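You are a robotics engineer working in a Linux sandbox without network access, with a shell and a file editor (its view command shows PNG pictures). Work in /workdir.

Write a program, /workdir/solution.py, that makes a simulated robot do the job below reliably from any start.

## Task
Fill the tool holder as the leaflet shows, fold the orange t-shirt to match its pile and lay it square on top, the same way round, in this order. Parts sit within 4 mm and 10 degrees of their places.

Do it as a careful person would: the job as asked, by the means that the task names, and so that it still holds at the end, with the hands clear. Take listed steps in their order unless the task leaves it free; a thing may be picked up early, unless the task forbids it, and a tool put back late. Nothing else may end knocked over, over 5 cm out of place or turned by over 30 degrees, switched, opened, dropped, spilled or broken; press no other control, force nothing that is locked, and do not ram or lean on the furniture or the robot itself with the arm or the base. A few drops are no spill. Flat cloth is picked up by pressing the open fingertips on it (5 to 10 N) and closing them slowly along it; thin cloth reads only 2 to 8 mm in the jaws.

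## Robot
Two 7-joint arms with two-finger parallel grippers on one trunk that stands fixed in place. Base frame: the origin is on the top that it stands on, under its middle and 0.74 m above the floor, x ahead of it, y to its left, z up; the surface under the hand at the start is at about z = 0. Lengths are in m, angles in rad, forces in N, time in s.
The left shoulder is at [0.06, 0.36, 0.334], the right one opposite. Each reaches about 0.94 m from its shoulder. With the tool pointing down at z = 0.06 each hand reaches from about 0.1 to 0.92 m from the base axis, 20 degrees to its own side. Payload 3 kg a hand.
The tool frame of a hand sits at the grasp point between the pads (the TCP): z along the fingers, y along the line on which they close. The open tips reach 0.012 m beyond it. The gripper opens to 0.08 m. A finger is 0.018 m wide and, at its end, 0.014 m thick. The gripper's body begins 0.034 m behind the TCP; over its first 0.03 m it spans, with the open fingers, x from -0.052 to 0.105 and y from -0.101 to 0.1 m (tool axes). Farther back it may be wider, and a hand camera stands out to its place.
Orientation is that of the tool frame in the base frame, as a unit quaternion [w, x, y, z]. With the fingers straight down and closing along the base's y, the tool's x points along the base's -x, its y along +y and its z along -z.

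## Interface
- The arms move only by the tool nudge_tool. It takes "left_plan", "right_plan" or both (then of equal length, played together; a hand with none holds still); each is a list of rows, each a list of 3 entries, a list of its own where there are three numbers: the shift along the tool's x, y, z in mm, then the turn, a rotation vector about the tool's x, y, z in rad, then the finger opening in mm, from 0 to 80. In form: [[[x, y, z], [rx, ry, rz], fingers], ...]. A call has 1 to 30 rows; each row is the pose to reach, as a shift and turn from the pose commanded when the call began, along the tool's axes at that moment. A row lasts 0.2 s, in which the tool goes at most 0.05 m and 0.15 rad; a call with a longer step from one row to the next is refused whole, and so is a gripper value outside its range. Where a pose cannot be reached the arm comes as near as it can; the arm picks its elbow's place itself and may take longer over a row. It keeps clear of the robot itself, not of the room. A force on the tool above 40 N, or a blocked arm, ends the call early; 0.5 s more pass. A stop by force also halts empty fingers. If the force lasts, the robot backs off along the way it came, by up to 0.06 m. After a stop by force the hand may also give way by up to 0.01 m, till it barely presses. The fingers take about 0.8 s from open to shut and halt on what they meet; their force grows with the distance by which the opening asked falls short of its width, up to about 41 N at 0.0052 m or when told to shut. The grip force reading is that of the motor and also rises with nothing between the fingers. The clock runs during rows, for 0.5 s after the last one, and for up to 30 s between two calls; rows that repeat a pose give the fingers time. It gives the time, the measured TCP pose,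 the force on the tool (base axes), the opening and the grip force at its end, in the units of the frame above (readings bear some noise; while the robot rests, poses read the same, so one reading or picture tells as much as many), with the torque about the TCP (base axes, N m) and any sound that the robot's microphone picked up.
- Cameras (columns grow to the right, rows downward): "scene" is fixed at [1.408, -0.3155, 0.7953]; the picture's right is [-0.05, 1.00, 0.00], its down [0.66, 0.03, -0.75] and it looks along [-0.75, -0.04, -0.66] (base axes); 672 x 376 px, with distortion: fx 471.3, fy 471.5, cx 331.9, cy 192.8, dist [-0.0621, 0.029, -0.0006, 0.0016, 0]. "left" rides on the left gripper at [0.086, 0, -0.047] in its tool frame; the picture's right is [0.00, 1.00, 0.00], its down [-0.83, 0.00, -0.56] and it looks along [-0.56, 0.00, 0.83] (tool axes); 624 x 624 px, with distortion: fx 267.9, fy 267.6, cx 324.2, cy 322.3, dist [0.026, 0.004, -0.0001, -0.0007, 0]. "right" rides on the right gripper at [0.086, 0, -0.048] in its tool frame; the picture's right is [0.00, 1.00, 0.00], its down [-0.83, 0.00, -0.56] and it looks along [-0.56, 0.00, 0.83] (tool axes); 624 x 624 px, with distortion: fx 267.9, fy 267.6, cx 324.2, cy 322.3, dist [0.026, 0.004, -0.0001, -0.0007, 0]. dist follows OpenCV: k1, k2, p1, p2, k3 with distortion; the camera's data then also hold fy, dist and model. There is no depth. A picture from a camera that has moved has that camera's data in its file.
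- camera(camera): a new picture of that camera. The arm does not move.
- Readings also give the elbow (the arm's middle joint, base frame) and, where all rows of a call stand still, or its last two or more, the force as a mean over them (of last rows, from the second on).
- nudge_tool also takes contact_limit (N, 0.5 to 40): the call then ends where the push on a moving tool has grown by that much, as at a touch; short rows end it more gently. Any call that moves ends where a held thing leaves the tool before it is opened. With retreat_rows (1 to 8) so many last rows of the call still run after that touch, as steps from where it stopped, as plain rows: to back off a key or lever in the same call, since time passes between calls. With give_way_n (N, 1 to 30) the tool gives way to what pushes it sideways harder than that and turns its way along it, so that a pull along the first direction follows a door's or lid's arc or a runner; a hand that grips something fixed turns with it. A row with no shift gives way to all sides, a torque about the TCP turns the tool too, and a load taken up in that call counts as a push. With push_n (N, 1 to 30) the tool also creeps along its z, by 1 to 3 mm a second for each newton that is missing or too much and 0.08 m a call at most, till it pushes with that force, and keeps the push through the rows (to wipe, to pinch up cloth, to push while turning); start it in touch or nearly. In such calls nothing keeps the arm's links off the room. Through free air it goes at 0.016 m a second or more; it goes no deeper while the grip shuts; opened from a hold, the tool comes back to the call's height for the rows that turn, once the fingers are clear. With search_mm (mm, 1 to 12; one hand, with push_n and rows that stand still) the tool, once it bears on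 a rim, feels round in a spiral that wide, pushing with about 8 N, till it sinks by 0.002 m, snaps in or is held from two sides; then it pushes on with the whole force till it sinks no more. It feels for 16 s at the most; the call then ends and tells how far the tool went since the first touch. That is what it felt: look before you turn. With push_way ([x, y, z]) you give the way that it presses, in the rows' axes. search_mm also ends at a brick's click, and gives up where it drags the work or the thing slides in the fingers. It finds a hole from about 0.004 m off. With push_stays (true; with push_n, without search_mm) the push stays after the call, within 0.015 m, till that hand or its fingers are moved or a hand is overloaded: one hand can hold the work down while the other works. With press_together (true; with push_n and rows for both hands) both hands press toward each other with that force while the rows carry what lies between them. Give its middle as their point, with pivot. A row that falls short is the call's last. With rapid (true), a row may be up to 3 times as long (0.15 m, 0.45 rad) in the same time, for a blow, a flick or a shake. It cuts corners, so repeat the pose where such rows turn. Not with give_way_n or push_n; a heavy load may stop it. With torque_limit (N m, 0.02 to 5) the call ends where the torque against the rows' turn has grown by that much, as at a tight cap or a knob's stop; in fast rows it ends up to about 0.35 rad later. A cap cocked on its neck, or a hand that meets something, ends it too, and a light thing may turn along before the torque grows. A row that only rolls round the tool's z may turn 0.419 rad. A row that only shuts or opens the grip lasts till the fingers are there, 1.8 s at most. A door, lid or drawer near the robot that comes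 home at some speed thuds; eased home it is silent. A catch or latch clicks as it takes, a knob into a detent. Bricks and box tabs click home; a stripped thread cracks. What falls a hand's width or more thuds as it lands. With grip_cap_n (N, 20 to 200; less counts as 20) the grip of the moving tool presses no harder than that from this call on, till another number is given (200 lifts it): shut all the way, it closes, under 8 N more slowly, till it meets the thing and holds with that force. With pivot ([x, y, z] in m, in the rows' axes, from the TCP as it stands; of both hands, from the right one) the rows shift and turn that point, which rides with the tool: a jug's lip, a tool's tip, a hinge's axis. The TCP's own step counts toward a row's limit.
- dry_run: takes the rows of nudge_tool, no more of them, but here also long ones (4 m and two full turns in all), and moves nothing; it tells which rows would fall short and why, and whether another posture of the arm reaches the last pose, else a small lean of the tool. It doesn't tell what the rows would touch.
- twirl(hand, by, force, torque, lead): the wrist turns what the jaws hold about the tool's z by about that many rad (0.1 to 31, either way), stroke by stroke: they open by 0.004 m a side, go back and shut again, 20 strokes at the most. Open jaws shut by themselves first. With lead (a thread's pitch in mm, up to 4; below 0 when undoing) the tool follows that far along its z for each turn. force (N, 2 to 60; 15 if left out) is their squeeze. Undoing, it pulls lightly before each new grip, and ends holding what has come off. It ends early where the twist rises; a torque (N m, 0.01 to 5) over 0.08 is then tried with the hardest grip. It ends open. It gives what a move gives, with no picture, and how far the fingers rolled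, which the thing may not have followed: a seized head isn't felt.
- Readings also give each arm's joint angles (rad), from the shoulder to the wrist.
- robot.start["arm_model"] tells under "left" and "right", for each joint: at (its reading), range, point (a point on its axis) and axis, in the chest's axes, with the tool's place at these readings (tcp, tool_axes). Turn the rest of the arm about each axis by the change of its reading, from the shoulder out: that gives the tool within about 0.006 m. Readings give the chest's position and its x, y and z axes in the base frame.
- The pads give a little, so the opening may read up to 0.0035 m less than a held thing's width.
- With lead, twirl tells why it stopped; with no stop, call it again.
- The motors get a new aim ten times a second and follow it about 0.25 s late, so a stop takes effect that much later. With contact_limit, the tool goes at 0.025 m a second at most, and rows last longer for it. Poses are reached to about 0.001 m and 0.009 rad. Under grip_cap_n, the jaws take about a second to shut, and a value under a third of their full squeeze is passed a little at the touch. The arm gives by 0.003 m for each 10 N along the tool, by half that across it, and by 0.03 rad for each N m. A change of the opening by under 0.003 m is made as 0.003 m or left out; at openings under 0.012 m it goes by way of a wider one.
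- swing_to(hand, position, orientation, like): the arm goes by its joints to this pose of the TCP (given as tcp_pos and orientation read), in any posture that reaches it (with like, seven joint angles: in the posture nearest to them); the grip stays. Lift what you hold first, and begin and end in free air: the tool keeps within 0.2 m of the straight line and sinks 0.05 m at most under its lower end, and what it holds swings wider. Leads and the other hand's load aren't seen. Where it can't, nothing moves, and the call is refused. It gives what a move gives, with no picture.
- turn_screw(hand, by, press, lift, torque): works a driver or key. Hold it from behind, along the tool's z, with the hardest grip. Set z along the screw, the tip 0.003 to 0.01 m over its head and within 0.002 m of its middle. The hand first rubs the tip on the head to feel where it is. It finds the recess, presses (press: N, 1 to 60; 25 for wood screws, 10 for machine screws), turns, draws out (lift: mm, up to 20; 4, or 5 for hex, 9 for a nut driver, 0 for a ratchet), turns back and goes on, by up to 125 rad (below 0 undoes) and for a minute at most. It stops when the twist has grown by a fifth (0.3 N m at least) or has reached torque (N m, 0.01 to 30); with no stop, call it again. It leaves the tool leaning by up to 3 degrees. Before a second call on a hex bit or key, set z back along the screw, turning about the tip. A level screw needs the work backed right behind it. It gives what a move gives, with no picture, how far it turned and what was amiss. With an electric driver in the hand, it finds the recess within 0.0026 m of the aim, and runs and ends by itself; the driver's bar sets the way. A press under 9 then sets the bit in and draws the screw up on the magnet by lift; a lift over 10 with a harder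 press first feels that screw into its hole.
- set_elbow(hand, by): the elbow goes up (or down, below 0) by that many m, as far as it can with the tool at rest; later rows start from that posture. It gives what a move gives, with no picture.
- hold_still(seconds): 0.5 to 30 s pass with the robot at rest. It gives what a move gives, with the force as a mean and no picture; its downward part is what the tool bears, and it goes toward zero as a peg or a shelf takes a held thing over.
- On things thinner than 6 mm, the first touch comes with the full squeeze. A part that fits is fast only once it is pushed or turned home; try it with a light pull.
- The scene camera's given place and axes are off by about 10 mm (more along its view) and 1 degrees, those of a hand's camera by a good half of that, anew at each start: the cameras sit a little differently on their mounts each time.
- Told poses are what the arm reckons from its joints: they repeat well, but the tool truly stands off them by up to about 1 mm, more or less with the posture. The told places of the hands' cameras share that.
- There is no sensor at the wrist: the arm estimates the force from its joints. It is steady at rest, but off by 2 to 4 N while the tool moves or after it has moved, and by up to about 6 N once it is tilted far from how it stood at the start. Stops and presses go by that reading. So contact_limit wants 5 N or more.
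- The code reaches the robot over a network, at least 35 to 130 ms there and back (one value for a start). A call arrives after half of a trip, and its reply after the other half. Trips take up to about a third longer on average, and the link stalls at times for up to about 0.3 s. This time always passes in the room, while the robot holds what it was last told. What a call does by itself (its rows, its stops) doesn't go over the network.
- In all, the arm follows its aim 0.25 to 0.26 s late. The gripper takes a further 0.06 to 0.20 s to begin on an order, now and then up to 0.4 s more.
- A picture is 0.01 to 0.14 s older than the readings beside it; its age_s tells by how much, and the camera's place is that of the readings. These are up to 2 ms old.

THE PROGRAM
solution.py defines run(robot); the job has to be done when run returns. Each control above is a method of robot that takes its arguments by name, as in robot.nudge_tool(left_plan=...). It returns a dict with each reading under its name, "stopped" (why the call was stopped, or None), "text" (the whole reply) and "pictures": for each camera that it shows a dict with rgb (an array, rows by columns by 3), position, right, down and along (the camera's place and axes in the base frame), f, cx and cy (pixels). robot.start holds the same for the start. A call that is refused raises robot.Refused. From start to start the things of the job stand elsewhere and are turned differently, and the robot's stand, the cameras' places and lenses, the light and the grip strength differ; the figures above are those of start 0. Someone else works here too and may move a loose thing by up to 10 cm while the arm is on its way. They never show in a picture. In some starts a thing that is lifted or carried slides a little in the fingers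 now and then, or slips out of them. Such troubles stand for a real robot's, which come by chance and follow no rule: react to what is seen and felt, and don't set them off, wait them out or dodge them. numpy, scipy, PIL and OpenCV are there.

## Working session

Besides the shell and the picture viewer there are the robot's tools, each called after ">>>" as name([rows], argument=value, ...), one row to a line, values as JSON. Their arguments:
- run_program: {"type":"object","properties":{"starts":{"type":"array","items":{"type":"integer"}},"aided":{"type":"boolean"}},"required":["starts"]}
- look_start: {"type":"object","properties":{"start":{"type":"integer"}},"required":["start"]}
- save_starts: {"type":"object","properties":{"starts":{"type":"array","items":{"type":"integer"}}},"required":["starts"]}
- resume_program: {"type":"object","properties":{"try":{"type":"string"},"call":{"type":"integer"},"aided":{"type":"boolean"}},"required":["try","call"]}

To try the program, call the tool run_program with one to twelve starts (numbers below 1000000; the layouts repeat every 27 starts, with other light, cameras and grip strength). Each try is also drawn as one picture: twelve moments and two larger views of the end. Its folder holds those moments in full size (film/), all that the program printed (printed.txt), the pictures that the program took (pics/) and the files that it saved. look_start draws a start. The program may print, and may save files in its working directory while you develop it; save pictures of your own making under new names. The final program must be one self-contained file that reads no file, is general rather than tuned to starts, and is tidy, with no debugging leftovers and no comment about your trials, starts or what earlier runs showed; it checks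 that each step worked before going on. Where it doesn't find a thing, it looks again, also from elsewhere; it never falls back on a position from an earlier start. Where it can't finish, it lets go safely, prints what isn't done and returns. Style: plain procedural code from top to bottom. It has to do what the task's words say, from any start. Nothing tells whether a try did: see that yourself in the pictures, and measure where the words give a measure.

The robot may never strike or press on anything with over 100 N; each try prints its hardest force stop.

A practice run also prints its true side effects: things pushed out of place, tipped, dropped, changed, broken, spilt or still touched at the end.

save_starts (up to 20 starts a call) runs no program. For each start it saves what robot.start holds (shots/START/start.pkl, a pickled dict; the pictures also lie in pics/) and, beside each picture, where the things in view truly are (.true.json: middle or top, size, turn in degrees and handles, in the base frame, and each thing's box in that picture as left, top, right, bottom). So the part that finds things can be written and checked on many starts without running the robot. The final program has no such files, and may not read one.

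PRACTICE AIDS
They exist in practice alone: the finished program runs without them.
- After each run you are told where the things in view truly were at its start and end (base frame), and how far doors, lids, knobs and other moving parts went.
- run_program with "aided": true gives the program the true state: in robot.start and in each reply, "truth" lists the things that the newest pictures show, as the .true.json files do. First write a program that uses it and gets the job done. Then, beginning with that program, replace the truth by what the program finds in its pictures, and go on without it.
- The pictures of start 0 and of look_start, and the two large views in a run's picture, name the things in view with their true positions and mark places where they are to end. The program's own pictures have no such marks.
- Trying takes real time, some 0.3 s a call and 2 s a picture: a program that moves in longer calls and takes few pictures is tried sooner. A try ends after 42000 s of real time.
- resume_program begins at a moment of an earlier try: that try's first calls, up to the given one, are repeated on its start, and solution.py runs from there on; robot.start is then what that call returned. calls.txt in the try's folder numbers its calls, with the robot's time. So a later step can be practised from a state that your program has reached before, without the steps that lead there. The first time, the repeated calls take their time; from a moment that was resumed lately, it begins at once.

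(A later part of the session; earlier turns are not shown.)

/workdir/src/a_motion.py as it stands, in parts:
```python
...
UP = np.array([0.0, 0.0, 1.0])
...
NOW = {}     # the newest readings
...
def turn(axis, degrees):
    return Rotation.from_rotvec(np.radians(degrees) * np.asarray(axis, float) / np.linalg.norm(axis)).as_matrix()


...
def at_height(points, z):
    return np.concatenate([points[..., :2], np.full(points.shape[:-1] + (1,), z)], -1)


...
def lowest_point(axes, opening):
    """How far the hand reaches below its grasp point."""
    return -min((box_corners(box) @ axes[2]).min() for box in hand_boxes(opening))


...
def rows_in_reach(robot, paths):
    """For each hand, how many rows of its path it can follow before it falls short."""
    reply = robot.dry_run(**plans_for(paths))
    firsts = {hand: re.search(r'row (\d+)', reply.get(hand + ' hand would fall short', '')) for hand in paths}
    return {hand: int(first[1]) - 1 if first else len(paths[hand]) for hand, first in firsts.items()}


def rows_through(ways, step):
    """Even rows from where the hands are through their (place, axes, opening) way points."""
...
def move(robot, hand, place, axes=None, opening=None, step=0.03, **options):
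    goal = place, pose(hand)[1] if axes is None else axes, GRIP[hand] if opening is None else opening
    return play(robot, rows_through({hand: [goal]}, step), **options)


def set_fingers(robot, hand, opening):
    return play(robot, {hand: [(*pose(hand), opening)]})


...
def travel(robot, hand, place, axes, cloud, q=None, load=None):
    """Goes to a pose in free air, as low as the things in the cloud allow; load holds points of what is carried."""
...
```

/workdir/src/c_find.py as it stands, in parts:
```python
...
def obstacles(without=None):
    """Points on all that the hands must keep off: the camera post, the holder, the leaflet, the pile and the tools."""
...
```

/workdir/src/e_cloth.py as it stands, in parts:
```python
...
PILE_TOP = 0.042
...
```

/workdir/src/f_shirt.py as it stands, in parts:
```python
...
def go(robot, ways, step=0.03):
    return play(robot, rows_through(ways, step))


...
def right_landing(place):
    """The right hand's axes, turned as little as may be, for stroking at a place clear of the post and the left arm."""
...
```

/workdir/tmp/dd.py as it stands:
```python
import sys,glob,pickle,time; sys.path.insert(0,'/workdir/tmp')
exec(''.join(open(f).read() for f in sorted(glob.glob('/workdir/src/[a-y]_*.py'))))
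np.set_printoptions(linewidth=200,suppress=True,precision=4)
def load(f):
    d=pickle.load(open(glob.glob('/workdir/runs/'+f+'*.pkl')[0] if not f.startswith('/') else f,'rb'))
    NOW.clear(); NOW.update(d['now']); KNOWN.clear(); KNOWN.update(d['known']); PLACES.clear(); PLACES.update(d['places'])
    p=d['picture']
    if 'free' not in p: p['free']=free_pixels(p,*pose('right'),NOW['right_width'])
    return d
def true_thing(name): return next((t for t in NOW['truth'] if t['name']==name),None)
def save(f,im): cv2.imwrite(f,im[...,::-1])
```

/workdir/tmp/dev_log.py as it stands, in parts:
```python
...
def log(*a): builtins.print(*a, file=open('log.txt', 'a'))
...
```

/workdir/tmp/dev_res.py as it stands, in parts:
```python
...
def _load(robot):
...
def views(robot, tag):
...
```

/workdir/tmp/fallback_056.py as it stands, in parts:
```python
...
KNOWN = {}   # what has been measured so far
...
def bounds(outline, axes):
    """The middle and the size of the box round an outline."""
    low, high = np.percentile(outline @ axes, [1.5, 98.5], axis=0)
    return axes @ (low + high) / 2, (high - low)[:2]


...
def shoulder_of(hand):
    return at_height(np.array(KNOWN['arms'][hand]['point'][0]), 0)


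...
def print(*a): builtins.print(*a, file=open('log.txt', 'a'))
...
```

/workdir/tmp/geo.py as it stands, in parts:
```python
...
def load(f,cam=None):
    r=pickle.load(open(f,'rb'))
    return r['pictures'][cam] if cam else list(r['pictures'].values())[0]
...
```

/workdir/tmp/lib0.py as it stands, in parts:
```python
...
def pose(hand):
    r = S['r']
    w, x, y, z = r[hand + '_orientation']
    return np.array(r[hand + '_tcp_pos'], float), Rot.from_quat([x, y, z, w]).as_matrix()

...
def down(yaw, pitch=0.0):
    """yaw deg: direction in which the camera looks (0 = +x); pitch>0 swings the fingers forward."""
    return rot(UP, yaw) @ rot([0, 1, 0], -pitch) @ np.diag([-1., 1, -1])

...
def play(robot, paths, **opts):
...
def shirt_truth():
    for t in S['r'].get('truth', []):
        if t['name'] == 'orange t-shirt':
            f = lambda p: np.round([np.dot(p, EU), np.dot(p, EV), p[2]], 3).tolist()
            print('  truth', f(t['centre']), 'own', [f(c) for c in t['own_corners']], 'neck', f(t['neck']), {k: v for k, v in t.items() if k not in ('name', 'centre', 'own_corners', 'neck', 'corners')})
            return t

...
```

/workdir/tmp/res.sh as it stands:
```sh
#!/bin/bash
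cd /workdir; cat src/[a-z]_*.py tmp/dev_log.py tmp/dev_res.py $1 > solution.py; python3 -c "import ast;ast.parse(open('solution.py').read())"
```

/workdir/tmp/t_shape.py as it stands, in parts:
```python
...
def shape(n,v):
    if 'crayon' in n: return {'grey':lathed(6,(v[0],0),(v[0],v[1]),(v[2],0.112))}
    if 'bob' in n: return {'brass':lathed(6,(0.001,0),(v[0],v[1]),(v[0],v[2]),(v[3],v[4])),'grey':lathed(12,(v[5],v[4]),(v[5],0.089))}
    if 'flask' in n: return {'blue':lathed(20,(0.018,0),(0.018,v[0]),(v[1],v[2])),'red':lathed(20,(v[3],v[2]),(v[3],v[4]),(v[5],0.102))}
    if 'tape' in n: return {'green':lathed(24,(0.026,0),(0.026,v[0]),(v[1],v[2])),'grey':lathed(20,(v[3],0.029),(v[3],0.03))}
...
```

View /workdir/tmp/o.png

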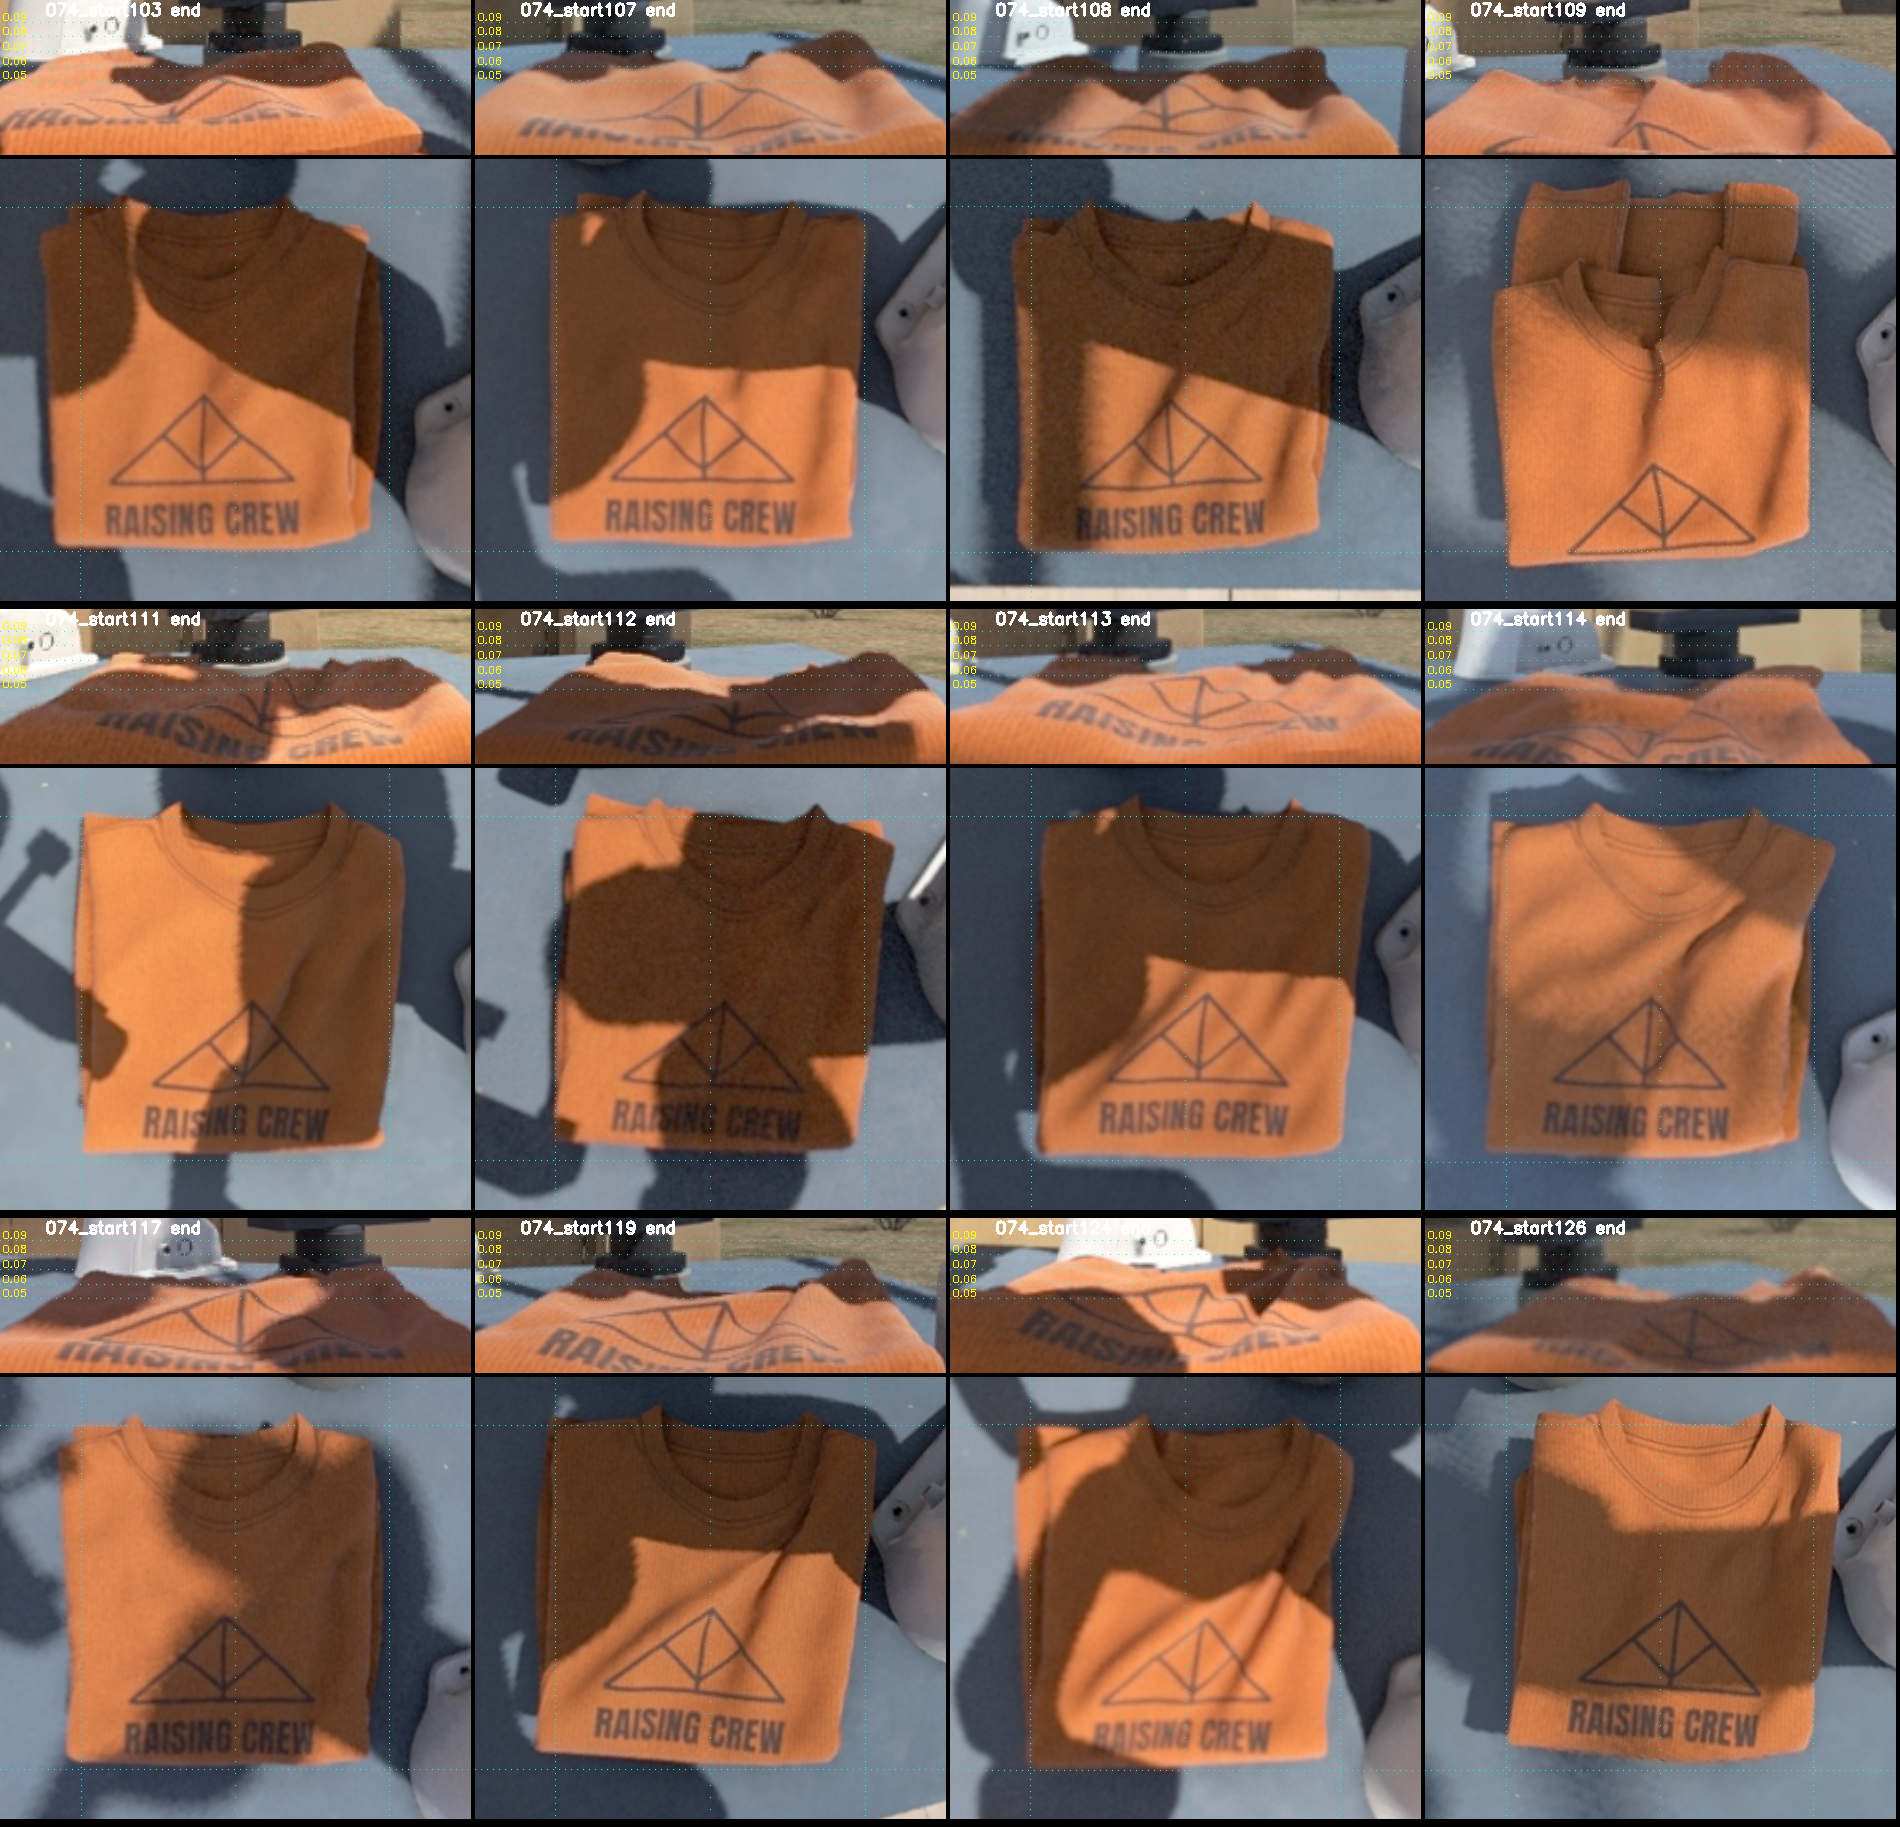

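```bash
cd /workdir; grep -E "fold_collar" -A1 runs/074_start109/log.txt | sed -n 7,16p | cut -c1-260; echo; for r in 103 108 114 117 124; do grep -E "draw_onto_pile.*(pinch_edges:1109|land_on_pile)|text" runs/074_start$r/log.txt | sed -E 's/draw_onto_pile:[0-9]+>//' | cut -c1-200; echo; done; grep -n "0.111" -B4 -A3 src_dev/*.py tmp/fallback_056.py | cut -c1-200 | head -50; cd tmp; python3 - <<'E'
from sv import *
import re
for r in sorted(glob.glob('/workdir/runs/074_*'))+sorted(glob.glob('/workdir/runs/067_*')):
    fs=sorted(glob.glob(r+'/state_*shirt.pkl'))
    k=pickle.load(open(fs[-1],'rb'))['known']
    m,sq,size=k['pile']; o,ax,out=k['_shirt']
    KNOWN.update(k)
    lens=[round(np.ptp(pickle.load(open(f,'rb'))['known']['_shirt'][2][:,0]),3) for f in fs]
    ls=[l for l in open(r+'/log.txt') if 'land_on_pile' in l]
    P=[np.array(eval(re.search(r'\| r (\[[^\]]*\])',l)[1])) for l in ls if '| r' in l]
    L=[np.array(eval(re.search(r'\| l (\[[^\]]*\])',l)[1])) for l in ls if '| l' in l]
    print(r[-3:], 'pile',size, 'shirt',bounds(out,np.eye(3))[1],lens[-3:],'base', ((shoulder_of('left')-m)@sq)[:2].round(3), 'land r',((P[0]-m)@sq).round(3),'l',((L[0]-m)@sq).round(3))
E
```

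```text
300 459.3 fold_collar:1221>pinch_edges:1107>travel:259>move:211 | l [0.2072, -0.166, 0.0646] F[-2.2, 0.8, 0.5] w0.0431
301 463.7 fold_collar:1221>pinch_edges:1109 | l [0.2224, -0.1517, 0.0175] F[-3.6, -1.0, 2.8] w0.0053 | r [0.3394, -0.2698, 0.0171] F[-1.6, -1.8, 5.5] w0.0073
302 467.4 fold_collar:1229>go:1078 | l [0.4198, 0.0579, 0.164] F[-1.1, 1.0, -0.3] w0.0022 | r [0.5446, -0.0616, 0.1641] F[-2.8, 1.1, 0.0] w0.007
      STOP stopped in row 15 (right hand): the force on the tool passed its limit at 40 N (the readings are from after the stop); the commanded pose is now the measured one
304 470.2 fold_collar:1230>stroke_out:1140 | l [0.4198, 0.0586, 0.224] F[-0.6, -1.1, 0.1] w0.0753 | r [0.5441, -0.062, 0.224] F[-0.6, -1.6, -0.7] w0.0748
305 471.2 fold_collar:1231>measure_shirt:1061>look_down:1017>set_fingers:215 | r [0.5442, -0.0619, 0.224] F[-0.6, -1.6, -0.4] w0.0798
306 473.1 fold_collar:1231>measure_shirt:1061>look_down:1020>park_left:1012>travel:259>swing:226 | l [0.3993, 0.5503, 0.2499] F[-1.9, -1.5, -0.6] w0.0753
307 473.9 fold_collar:1231>measure_shirt:1061>look_down:1020>park_left:1012>travel:259>move:211 | l [0.4012, 0.5497, 0.2503] F[-2.2, -0.5, -0.5] w0.0753
308 477.1 fold_collar:1231>measure_shirt:1061>look_down:1021>travel:259>swing:226 | r [0.5576, 0.0698, 0.378] F[0.4, -0.9, 1.2] w0.0798
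309 477.9 fold_collar:1231>measure_shirt:1061>look_down:1021>travel:259>move:211 | r [0.557, 0.0691, 0.3796] F[0.2, -0.8, 1.3] w0.0798

      text ['the right tool went since the first touch: [-0.0002, -0.0002, -0.0405]']
364 574.6 pinch_edges:1109 | l [0.4125, 0.0613, 0.0226] F[3.2, 1.3, 1.4] w0.0079 | r [0.3263, -0.066, 0.021] F[-2.6, 0.1, 4.2] w0.0078
366 580.0 land_on_pile:1312>go:1078 | l [0.1751, 0.2516, 0.0758] F[3.2, 0.6, 2.4] w0.0076 | r [0.0845, 0.1299, 0.0732] F[2.0, -1.6, 1.0] w0.0075
368 582.9 land_on_pile:1313>stroke_out:1140 | l [0.1804, 0.26, 0.1351] F[1.7, 0.8, -0.8] w0.0754
369 584.9 land_on_pile:1314>move:211 | l [0.3613, 0.2463, 0.185] F[1.2, 0.3, 0.1] w0.0754
371 587.6 land_on_pile:1315>stroke_out:1140 | r [0.0756, 0.1353, 0.1328] F[-0.7, -1.4, 0.1] w0.0755
372 588.6 land_on_pile:1316>brush_out:1296>move:211 | r [0.0953, 0.1201, 0.1271] F[0.1, -0.4, 1.3] w0.0755
373 590.0 land_on_pile:1316>brush_out:1297>set_fingers:215 | r [0.0951, 0.1201, 0.1269] F[0.1, -0.4, 1.3] w0.0
374 592.6 land_on_pile:1316>brush_out:1298>move:211 | r [0.0958, 0.1207, 0.0761] F[0.1, 0.5, 2.3] w0.0
376 596.2 land_on_pile:1316>brush_out:1300 | r [0.0444, 0.1608, 0.0765] F[0.2, -1.5, -0.5] w0.0
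377 597.3 land_on_pile:1316>brush_out:1301>move:211 | r [0.0505, 0.1557, 0.1112] F[1.2, 0.3, 1.2] w0.0
378 598.9 land_on_pile:1317>move:211 | r [0.1662, 0.1407, 0.1817] F[-0.2, -1.2, -0.2] w0.0

297 478.4 pinch_edges:1109 | l [0.449, 0.0798, 0.022] F[2.3, 0.5, 1.7] w0.0078 | r [0.3466, -0.0396, 0.0211] F[-0.6, 0.7, 3.4] w0.0097
299 483.7 land_on_pile:1312>go:1078 | l [0.2274, 0.3076, 0.0735] F[1.7, -0.1, 0.5] w0.0078 | r [0.1226, 0.1922, 0.0731] F[-2.3, 1.0, 0.9] w0.0094
301 486.6 land_on_pile:1313>stroke_out:1140 | l [0.2345, 0.3148, 0.1338] F[2.0, -0.8, -1.6] w0.0753
302 488.6 land_on_pile:1314>move:211 | l [0.4122, 0.2805, 0.1826] F[-0.4, 0.1, 1.5] w0.0753
304 491.7 land_on_pile:1315>stroke_out:1140 | r [0.1138, 0.1968, 0.133] F[-2.3, 1.9, -0.1] w0.0753
305 492.6 land_on_pile:1316>brush_out:1296>move:211 | r [0.1328, 0.1817, 0.1276] F[-2.1, 2.5, 1.3] w0.0753
306 494.2 land_on_pile:1316>brush_out:1297>set_fingers:215 | r [0.133, 0.1814, 0.1276] F[-1.7, 2.5, 1.3] w0.0
307 496.8 land_on_pile:1316>brush_out:1298>move:211 | r [0.1331, 0.1815, 0.0771] F[-1.4, 2.0, 0.7] w0.0
309 500.1 land_on_pile:1316>brush_out:1300 | r [0.0895, 0.2235, 0.0772] F[-1.8, 1.5, 1.1] w0.0
310 501.1 land_on_pile:1316>brush_out:1301>move:211 | r [0.0951, 0.2181, 0.1122] F[-1.7, 1.7, 0.8] w0.0
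311 502.8 land_on_pile:1317>move:211 | r [0.208, 0.1912, 0.1827] F[-1.7, 1.5, 0.2] w0.0

      text ['the right tool went since the first touch: [-0.0008, 0.0029, -0.0417]']
347 559.7 pinch_edges:1109 | l [0.422, 0.0603, 0.0219] F[2.6, 0.2, 5.7] w0.0076 | r [0.3478, -0.0762, 0.0202] F[-0.6, 0.7, 2.3] w0.0086
349 565.1 land_on_pile:1312>go:1078 | l [0.1707, 0.2457, 0.0731] F[2.0, -0.7, 2.2] w0.0073 | r [0.0893, 0.1158, 0.0746] F[-0.5, -0.6, -0.8] w0.0086
351 572.6 land_on_pile:1313>stroke_out:1140 | l [0.177, 0.2549, 0.133] F[2.4, -0.4, 2.0] w0.0749
352 574.6 land_on_pile:1314>move:211 | l [0.3573, 0.2475, 0.1822] F[3.4, -0.3, 1.2] w0.0749
354 577.5 land_on_pile:1315>stroke_out:1140 | r [0.0809, 0.1203, 0.1342] F[-0.2, 2.3, -3.1] w0.0749
355 578.4 land_on_pile:1316>brush_out:1296>move:211 | r [0.1007, 0.1064, 0.1263] F[-0.7, 1.8, 0.0] w0.0749
356 579.8 land_on_pile:1316>brush_out:1297>set_fingers:215 | r [0.101, 0.1062, 0.1261] F[-0.9, 1.7, 0.2] w0.0
357 582.4 land_on_pile:1316>brush_out:1298>move:211 | r [0.1007, 0.1052, 0.0771] F[-1.3, 1.3, -0.6] w0.0
359 585.9 land_on_pile:1316>brush_out:1300 | r [0.0484, 0.1438, 0.0758] F[1.3, -0.6, -1.7] w0.0
360 586.9 land_on_pile:1316>brush_out:1301>move:211 | r [0.0551, 0.1388, 0.1105] F[-1.4, 2.2, -1.7] w0.0
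361 588.6 land_on_pile:1317>move:211 | r [0.1712, 0.1292, 0.1807] F[-2.5, 1.1, -2.0] w0.0

      text ['the right tool went since the first touch: [0.0006, 0.001, -0.0007]']
336 562.8 pinch_edges:1109 | l [0.4337, 0.0691, 0.0225] F[-0.4, 2.9, 2.8] w0.0082 | r [0.3673, -0.0735, 0.0208] F[-3.6, -0.5, 2.5] w0.0086
338 568.2 land_on_pile:1312>go:1078 | l [0.1692, 0.2402, 0.076] F[0.7, 2.5, 1.7] w0.0079 | r [0.0949, 0.0999, 0.0739] F[0.5, -0.8, 0.9] w0.0084
340 571.2 land_on_pile:1313>stroke_out:1140 | l [0.174, 0.2488, 0.1356] F[-0.6, 2.6, 0.9] w0.0749
341 573.2 land_on_pile:1314>move:211 | l [0.3553, 0.256, 0.1859] F[0.3, 1.9, 1.3] w0.0749
343 580.7 land_on_pile:1315>stroke_out:1140 | r [0.0851, 0.1041, 0.134] F[-2.0, 0.8, -1.6] w0.0754
344 581.6 land_on_pile:1316>brush_out:1296>move:211 | r [0.1072, 0.0925, 0.1277] F[-0.5, 0.2, -0.3] w0.0754
345 583.2 land_on_pile:1316>brush_out:1297>set_fingers:215 | r [0.107, 0.0926, 0.1277] F[-0.5, 0.2, -0.3] w0.0
346 585.8 land_on_pile:1316>brush_out:1298>move:211 | r [0.1074, 0.0926, 0.0781] F[-0.1, 0.1, 1.6] w0.0
348 589.5 land_on_pile:1316>brush_out:1300 | r [0.0521, 0.1266, 0.0778] F[-0.1, 0.1, 0.9] w0.0
349 590.7 land_on_pile:1316>brush_out:1301>move:211 | r [0.059, 0.1221, 0.113] F[-1.3, 0.8, -0.5] w0.0
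350 592.3 land_on_pile:1317>move:211 | r [0.1754, 0.1219, 0.1836] F[-1.0, -1.3, -0.4] w0.0

299 498.6 pinch_edges:1109 | l [0.4366, 0.0712, 0.0217] F[-1.5, 2.0, 2.7] w0.008 | r [0.3854, -0.0767, 0.0207] F[-1.2, -0.4, 5.6] w0.0082
301 504.4 land_on_pile:1312>go:1078 | l [0.1751, 0.2415, 0.0745] F[-0.2, -0.6, -0.3] w0.0078 | r [0.1113, 0.099, 0.0741] F[1.6, 0.1, 0.6] w0.008
303 507.7 land_on_pile:1313>stroke_out:1140 | l [0.1796, 0.2504, 0.1343] F[-1.9, 0.7, -0.5] w0.0754
304 509.8 land_on_pile:1314>move:211 | l [0.3585, 0.2727, 0.1843] F[-3.0, 0.5, -0.7] w0.0754
306 512.7 land_on_pile:1315>stroke_out:1140 | r [0.1017, 0.1027, 0.1332] F[1.0, -0.3, 2.0] w0.0747
307 513.5 land_on_pile:1316>brush_out:1296>move:211 | r [0.1247, 0.0939, 0.1273] F[1.3, 0.0, 0.6] w0.0747
308 515.0 land_on_pile:1316>brush_out:1297>set_fingers:215 | r [0.1248, 0.094, 0.1271] F[0.9, -0.1, 0.4] w0.0
309 517.6 land_on_pile:1316>brush_out:1298>move:211 | r [0.1242, 0.0937, 0.0762] F[0.0, -0.4, 0.2] w0.0
311 521.0 land_on_pile:1316>brush_out:1300 | r [0.0661, 0.123, 0.0766] F[0.9, 0.3, 1.4] w0.0
312 522.0 land_on_pile:1316>brush_out:1301>move:211 | r [0.0732, 0.1188, 0.1117] F[2.5, -0.4, -0.9] w0.0
313 523.6 land_on_pile:1317>move:211 | r [0.1903, 0.1287, 0.1819] F[2.2, 0.0, -0.5] w0.0

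src_dev/f_shirt.py-224-
src_dev/f_shirt.py-225-def land_on_pile(robot, spots, width):
src_dev/f_shirt.py-226-    """Draws the pinched shirt over the pile as far as there is room, and lets go with one hand after the other."""
src_dev/f_shirt.py-227-    middle, square, _ = KNOWN['pile']
src_dev/f_shirt.py:228:    least = max(0.111 + width / 2 - (shoulder_of('left') - middle) @ square[:, 1], 0)
src_dev/f_shirt.py-229-    for short in least + np.arange(0, 0.025, 0.005):
src_dev/f_shirt.py-230-        ways = landing_ways({hand: pose(hand) for hand in HANDS}, spots, short)
src_dev/f_shirt.py-231-        if all(count == len(ways[hand]) for hand, count in rows_in_reach(robot, ways).items()):
103 pile [0.2334 0.21  ] shirt [0.2351 0.221 ] [np.float64(0.495), np.float64(0.239), np.float64(0.238)] base [0.091 0.203] land r [-0.074  0.042  0.073] l [0.077 0.046 0.076]
107 pile [0.2343 0.2097] shirt [0.2369 0.2165] [np.float64(0.476), np.float64(0.235), np.float64(0.239)] base [-0.005  0.213] land r [-0.074  0.05   0.072] l [0.08  0.057 0.074]
108 pile [0.2349 0.2094] shirt [0.2366 0.2131] [np.float64(0.468), np.float64(0.237), np.float64(0.24)] base [0.001 0.206] land r [-0.075  0.044  0.073] l [0.081 0.05  0.074]
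109 pile [0.2343 0.2087] shirt [0.2643 0.2111] [np.float64(0.259), np.float64(0.264), np.float64(0.266)] base [0.016 0.233] land r [-0.088  0.036  0.074] l [0.091 0.059 0.074]
111 pile [0.2344 0.2093] shirt [0.2356 0.2119] [np.float64(0.484), np.float64(0.236), np.float64(0.239)] base [0.033 0.247] land r [-0.075  0.052  0.073] l [0.082 0.061 0.074]
112 pile [0.2335 0.2103] shirt [0.2374 0.2191] [np.float64(0.476), np.float64(0.231), np.float64(0.242)] base [-0.026  0.232] land r [-0.074  0.059  0.073] l [0.079 0.064 0.075]
113 pile [0.2345 0.2098] shirt [0.2391 0.2164] [np.float64(0.484), np.float64(0.235), np.float64(0.242)] base [0.005 0.23 ] land r [-0.075  0.057  0.073] l [0.086 0.062 0.075]
114 pile [0.2361 0.2095] shirt [0.2335 0.2112] [np.float64(0.494), np.float64(0.24), np.float64(0.237)] base [0.109 0.201] land r [-0.072  0.035  0.075] l [0.081 0.045 0.073]
117 pile [0.2338 0.2091] shirt [0.2357 0.21  ] [np.float64(0.484), np.float64(0.232), np.float64(0.24)] base [0.13  0.206] land r [-0.074  0.041  0.074] l [0.084 0.05  0.076]
119 pile [0.2341 0.2108] shirt [0.2387 0.2202] [np.float64(0.483), np.float64(0.23), np.float64(0.241)] base [-0.019  0.208] land r [-0.076  0.044  0.075] l [0.084 0.051 0.076]
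124 pile [0.2353 0.2109] shirt [0.2372 0.2071] [np.float64(0.477), np.float64(0.234), np.float64(0.24)] base [0.135 0.207] land r [-0.076  0.045  0.074] l [0.08  0.051 0.074]
126 pile [0.2349 0.2088] shirt [0.2379 0.2043] [np.float64(0.49), np.float64(0.236), np.float64(0.243)] base [-0.011  0.215] land r [-0.075  0.05   0.073] l [0.081 0.057 0.076]
101 pile [0.236  0.2111] shirt [0.2382 0.208 ] [np.float64(0.481), np.float64(0.238), np.float64(0.241)] base [0.022 0.265] land r [-0.075  0.052  0.073] l [0.078 0.059 0.075]
t76 pile [0.2353 0.2104] shirt [0.2396 0.2084] [np.float64(0.496), np.float64(0.247), np.float64(0.244)] base [0.104 0.203] land r [-0.077  0.042  0.076] l [0.082 0.046 0.076]
t77 pile [0.2324 0.2087] shirt [0.2391 0.21  ] [np.float64(0.485), np.float64(0.236), np.float64(0.242)] base [-0.026  0.241] land r [-0.078  0.052  0.075] l [0.084 0.059 0.075]
t78 pile [0.2333 0.2085] shirt [0.2388 0.21  ] [np.float64(0.48), np.float64(0.234), np.float64(0.241)] base [0.054 0.227] land r [-0.076  0.055  0.075] l [0.077 0.059 0.076]
t79 pile [0.234  0.2086] shirt [0.2378 0.2079] [np.float64(0.488), np.float64(0.238), np.float64(0.241)] base [0.009 0.298] land r [-0.074  0.053  0.073] l [0.077 0.059 0.075]
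t80 pile [0.2363 0.213 ] shirt [0.2402 0.2158] [np.float64(0.238), np.float64(0.244), np.float64(0.242)] base [-0.006  0.213] land r [-0.075  0.044  0.072] l [0.078 0.056 0.076]
t81 pile [0.2364 0.212 ] shirt [0.2388 0.2146] [np.float64(0.482), np.float64(0.234), np.float64(0.242)] base [0.001 0.207] land r [-0.077  0.045  0.077] l [0.082 0.051 0.076]
t84 pile [0.2336 0.2103] shirt [0.2356 0.2156] [np.float64(0.468), np.float64(0.229), np.float64(0.237)] base [0.037 0.247] land r [-0.075  0.058  0.072] l [0.08  0.063 0.076]
t86 pile [0.2341 0.2094] shirt [0.2399 0.2128] [np.float64(0.487), np.float64(0.232), np.float64(0.243)] base [0.005 0.231] land r [-0.076  0.055  0.075] l [0.084 0.06  0.075]
t88 pile [0.2342 0.2121] shirt [0.2376 0.2078] [np.float64(0.478), np.float64(0.235), np.float64(0.24)] base [0.021 0.223] land r [-0.075  0.053  0.074] l [0.08  0.058 0.074]
t91 pile [0.2347 0.2108] shirt [0.2354 0.2074] [np.float64(0.49), np.float64(0.231), np.float64(0.237)] base [0.103 0.216] land r [-0.075  0.052  0.073] l [0.083 0.058 0.076]
t94 pile [0.2341 0.2104] shirt [0.2357 0.2064] [np.float64(0.484), np.float64(0.24), np.float64(0.238)] base [0.024 0.264] land r [-0.073  0.052  0.072] l [0.08  0.059 0.074]
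```

```bash
cd /workdir; python3 - <<'E'
import glob,re,numpy as np
for r in sorted(glob.glob('runs/074_*'))+sorted(glob.glob('runs/067_*')):
    ls=[l for l in open(r+'/log.txt') if re.search(r'fold_collar:\d+>(pinch_edges:\d+|go:\d+) \|',l)][-2:]
    v=[[(np.array(eval(a)),float(w)) for a,w in re.findall(r'\| [lr] (\[[^\]]*\]) F\[[^\]]*\] w([0-9.]+)',l)] for l in ls]
    print(r[-3:],*['d %.3f w %.4f %.4f |'%(np.linalg.norm(x[0][0]-x[1][0]),x[0][1],x[1][1]) for x in v])
E
for r in 074_start114 074_start119 074_start124 067_start84; do grep -E "land_on_pile:13(15|03)>stroke" runs/$r/log.txt | cut -c1-100; done
cat >> tmp/dev_res.py <<'E'

def report(tag):
    m, sq, size = KNOWN['pile']
    for t in NOW.get('truth', []):
        if t['name'] == 'orange t-shirt':
            log('TRUTH', tag, {k: ((np.array(v) - m) @ sq).round(3).tolist() if np.shape(v)[-1:] == (3,) and k != 'size' else v for k, v in t.items() if k not in ('name', 'box')})
E
cat > tmp/dev_x.py <<'E'

def brush(robot, x, pts):
    middle, square, size = KNOWN['pile']
    set_fingers(robot, 'right', 0)
    travel(robot, 'right', middle + square @ [x, -0.22, 0.12], square @ down(8, -8), obstacles())
    go(robot, {'right': [(middle + square @ [x, -0.04, 0.12], square @ turn(UP, 14) @ turn([1, 0, 0], 10) @ down(0, -10), 0)]})
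    hand = right_landing(middle + square @ [x, Y0, 0.075])
    way = [(middle + square @ [x, Y0 + y, PILE_TOP + z + lowest_point(hand, 0)], hand, 0) for y, z in pts]
    go(robot, {'right': [(at_height(way[0][0], 0.12), hand, 0), way[0]]}, 0.015)
    path = rows_through({'right': way[1:]}, 0.005)
    n = rows_in_reach(robot, path)['right']; log('reach', n, len(path['right']))
    play(robot, {'right': path['right'][:n]})
    move(robot, 'right', pose('right')[0] + 0.035 * UP - 0.008 * square[:, 1])
    move(robot, 'right', pose('right')[0] + square @ [0.06, -0.1, 0.05])

def run(robot):
    global Y0
    robot, shirt = _load(robot)
    m, sq, _ = KNOWN['pile']
    Y0 = (pose('right')[0] - m) @ sq[:, 1] - 0.01
    move(robot, 'right', pose('right')[0] + sq @ [0.06, -0.1, 0.05])
    views(robot, '0'); report('0')
    brush(robot, -0.075, [(-0.005, 0.042), (0.025, 0.026), (0.05, 0.018)])
    views(robot, '1'); report('1')
E
bash tmp/res.sh tmp/dev_x.py
```

```text
103 d 0.171 w 0.0041 0.0030 | d 0.180 w 0.0023 0.0019 |
107 d 0.172 w 0.0053 0.0043 | d 0.182 w 0.0028 0.0040 |
108 d 0.168 w 0.0027 0.0062 | d 0.176 w 0.0027 0.0051 |
109 d 0.166 w 0.0053 0.0073 | d 0.173 w 0.0022 0.0070 |
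111 d 0.170 w 0.0039 0.0062 | d 0.180 w 0.0035 0.0047 |
112 d 0.169 w 0.0026 0.0067 | d 0.176 w 0.0022 0.0048 |
113 d 0.169 w 0.0062 0.0046 | d 0.178 w 0.0043 0.0043 |
114 d 0.171 w 0.0026 0.0063 | d 0.178 w 0.0023 0.0040 |
117 d 0.163 w 0.0046 0.0065 | d 0.172 w 0.0029 0.0062 |
119 d 0.170 w 0.0061 0.0063 | d 0.180 w 0.0041 0.0041 |
124 d 0.168 w 0.0059 0.0074 | d 0.176 w 0.0017 0.0067 |
126 d 0.164 w 0.0027 0.0070 | d 0.169 w 0.0022 0.0066 |
101 d 0.167 w 0.0046 0.0068 | d 0.173 w 0.0023 0.0061 |
t76 d 0.168 w 0.0025 0.0062 | d 0.173 w 0.0025 0.0059 |
t77 d 0.163 w 0.0025 0.0042 | d 0.171 w 0.0025 0.0039 |
t78 d 0.167 w 0.0062 0.0072 | d 0.178 w 0.0031 0.0062 |
t79 d 0.166 w 0.0038 0.0042 | d 0.178 w 0.0021 0.0038 |
t80 d 0.173 w 0.0043 0.0046 | d 0.183 w 0.0041 0.0041 |
t81 d 0.170 w 0.0044 0.0041 | d 0.179 w 0.0027 0.0037 |
t84 d 0.173 w 0.0070 0.0021 | d 0.181 w 0.0065 0.0021 |
t86 d 0.164 w 0.0018 0.0062 | d 0.174 w 0.0018 0.0042 |
t88 d 0.169 w 0.0065 0.0065 | d 0.176 w 0.0048 0.0065 |
t91 d 0.166 w 0.0041 0.0061 | d 0.172 w 0.0026 0.0042 |
t94 d 0.167 w 0.0036 0.0064 | d 0.176 w 0.0036 0.0051 |
354 577.5 draw_onto_pile:1332>land_on_pile:1315>stroke_out:1140 | r [0.0809, 0.1203, 0.1342] F[-0.2,
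359 576.1 draw_onto_pile:1332>land_on_pile:1315>stroke_out:1140 | r [0.0817, 0.1951, 0.1345] F[-1.9,
306 512.7 draw_onto_pile:1332>land_on_pile:1315>stroke_out:1140 | r [0.1017, 0.1027, 0.1332] F[1.0, 
368 600.5 draw_onto_pile:1318>land_on_pile:1303>stroke_out:1140 | r [0.077, 0.1484, 0.132] F[-0.8, 1
```

```bash
cd /workdir; ls; ls src tmp | head -150; wc -l src/*.py
```

```text
pics
runs
shots
solution.py
src
src_dev
start0
tmp
src:
a_motion.py
b_camera.py
c_find.py
d_tools.py
e_cloth.py
f_shirt.py
z_run.py

tmp:
G.npy
a.py
arm.py
brief.py
cal.py
cs.py
data.py
dd.py
dev_cloth.py
dev_droop.py
dev_full.py
dev_gather.py
dev_head.py
dev_log.py
dev_piles.py
dev_pinch.py
dev_post.py
dev_probe.py
dev_res.py
dev_tools.py
dev_var.py
dev_x.py
ends.py
f_shirt_pageturn.py
fallback_056.py
fallback_060.py
fin.py
final_061.py
fitgeo.py
full.sh
fullv.sh
geo.py
kin.py
kin2.py
last.sh
lib0.py
lib1.py
lint.py
mk.sh
mounts.pkl
o.png
o2.png
p1.txt
p2.txt
piles.npy
pk.py
r1.py
r2.py
raw.py
res.sh
row.py
row2.py
see.py
seq.py
sh.py
sh2.py
shapes.py
sheet.py
sheet0.png
sheet1.png
sheet2.png
show2.py
show3.py
show_fit.py
show_paint.py
side.py
sv.py
t_brush.py
t_far.py
t_far2.py
t_find.py
t_find2.py
t_hold.py
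t_hov2.py
t_hover.py
t_land.py
t_land2.py
t_land3.py
t_land4.py
t_land5.py
t_land6.py
t_lay.py
t_pale.py
t_plan.py
t_post.py
t_rand.py
t_reach.py
t_reach2.py
t_reg.py
t_seat.py
t_shape.py
t_stop.py
t_tri.py
tools_only_v1.py
v1.py
view.py
vis.py
  259 src/a_motion.py
  104 src/b_camera.py
  296 src/c_find.py
  283 src/d_tools.py
  130 src/e_cloth.py
  289 src/f_shirt.py
   41 src/z_run.py
 1402 total
```

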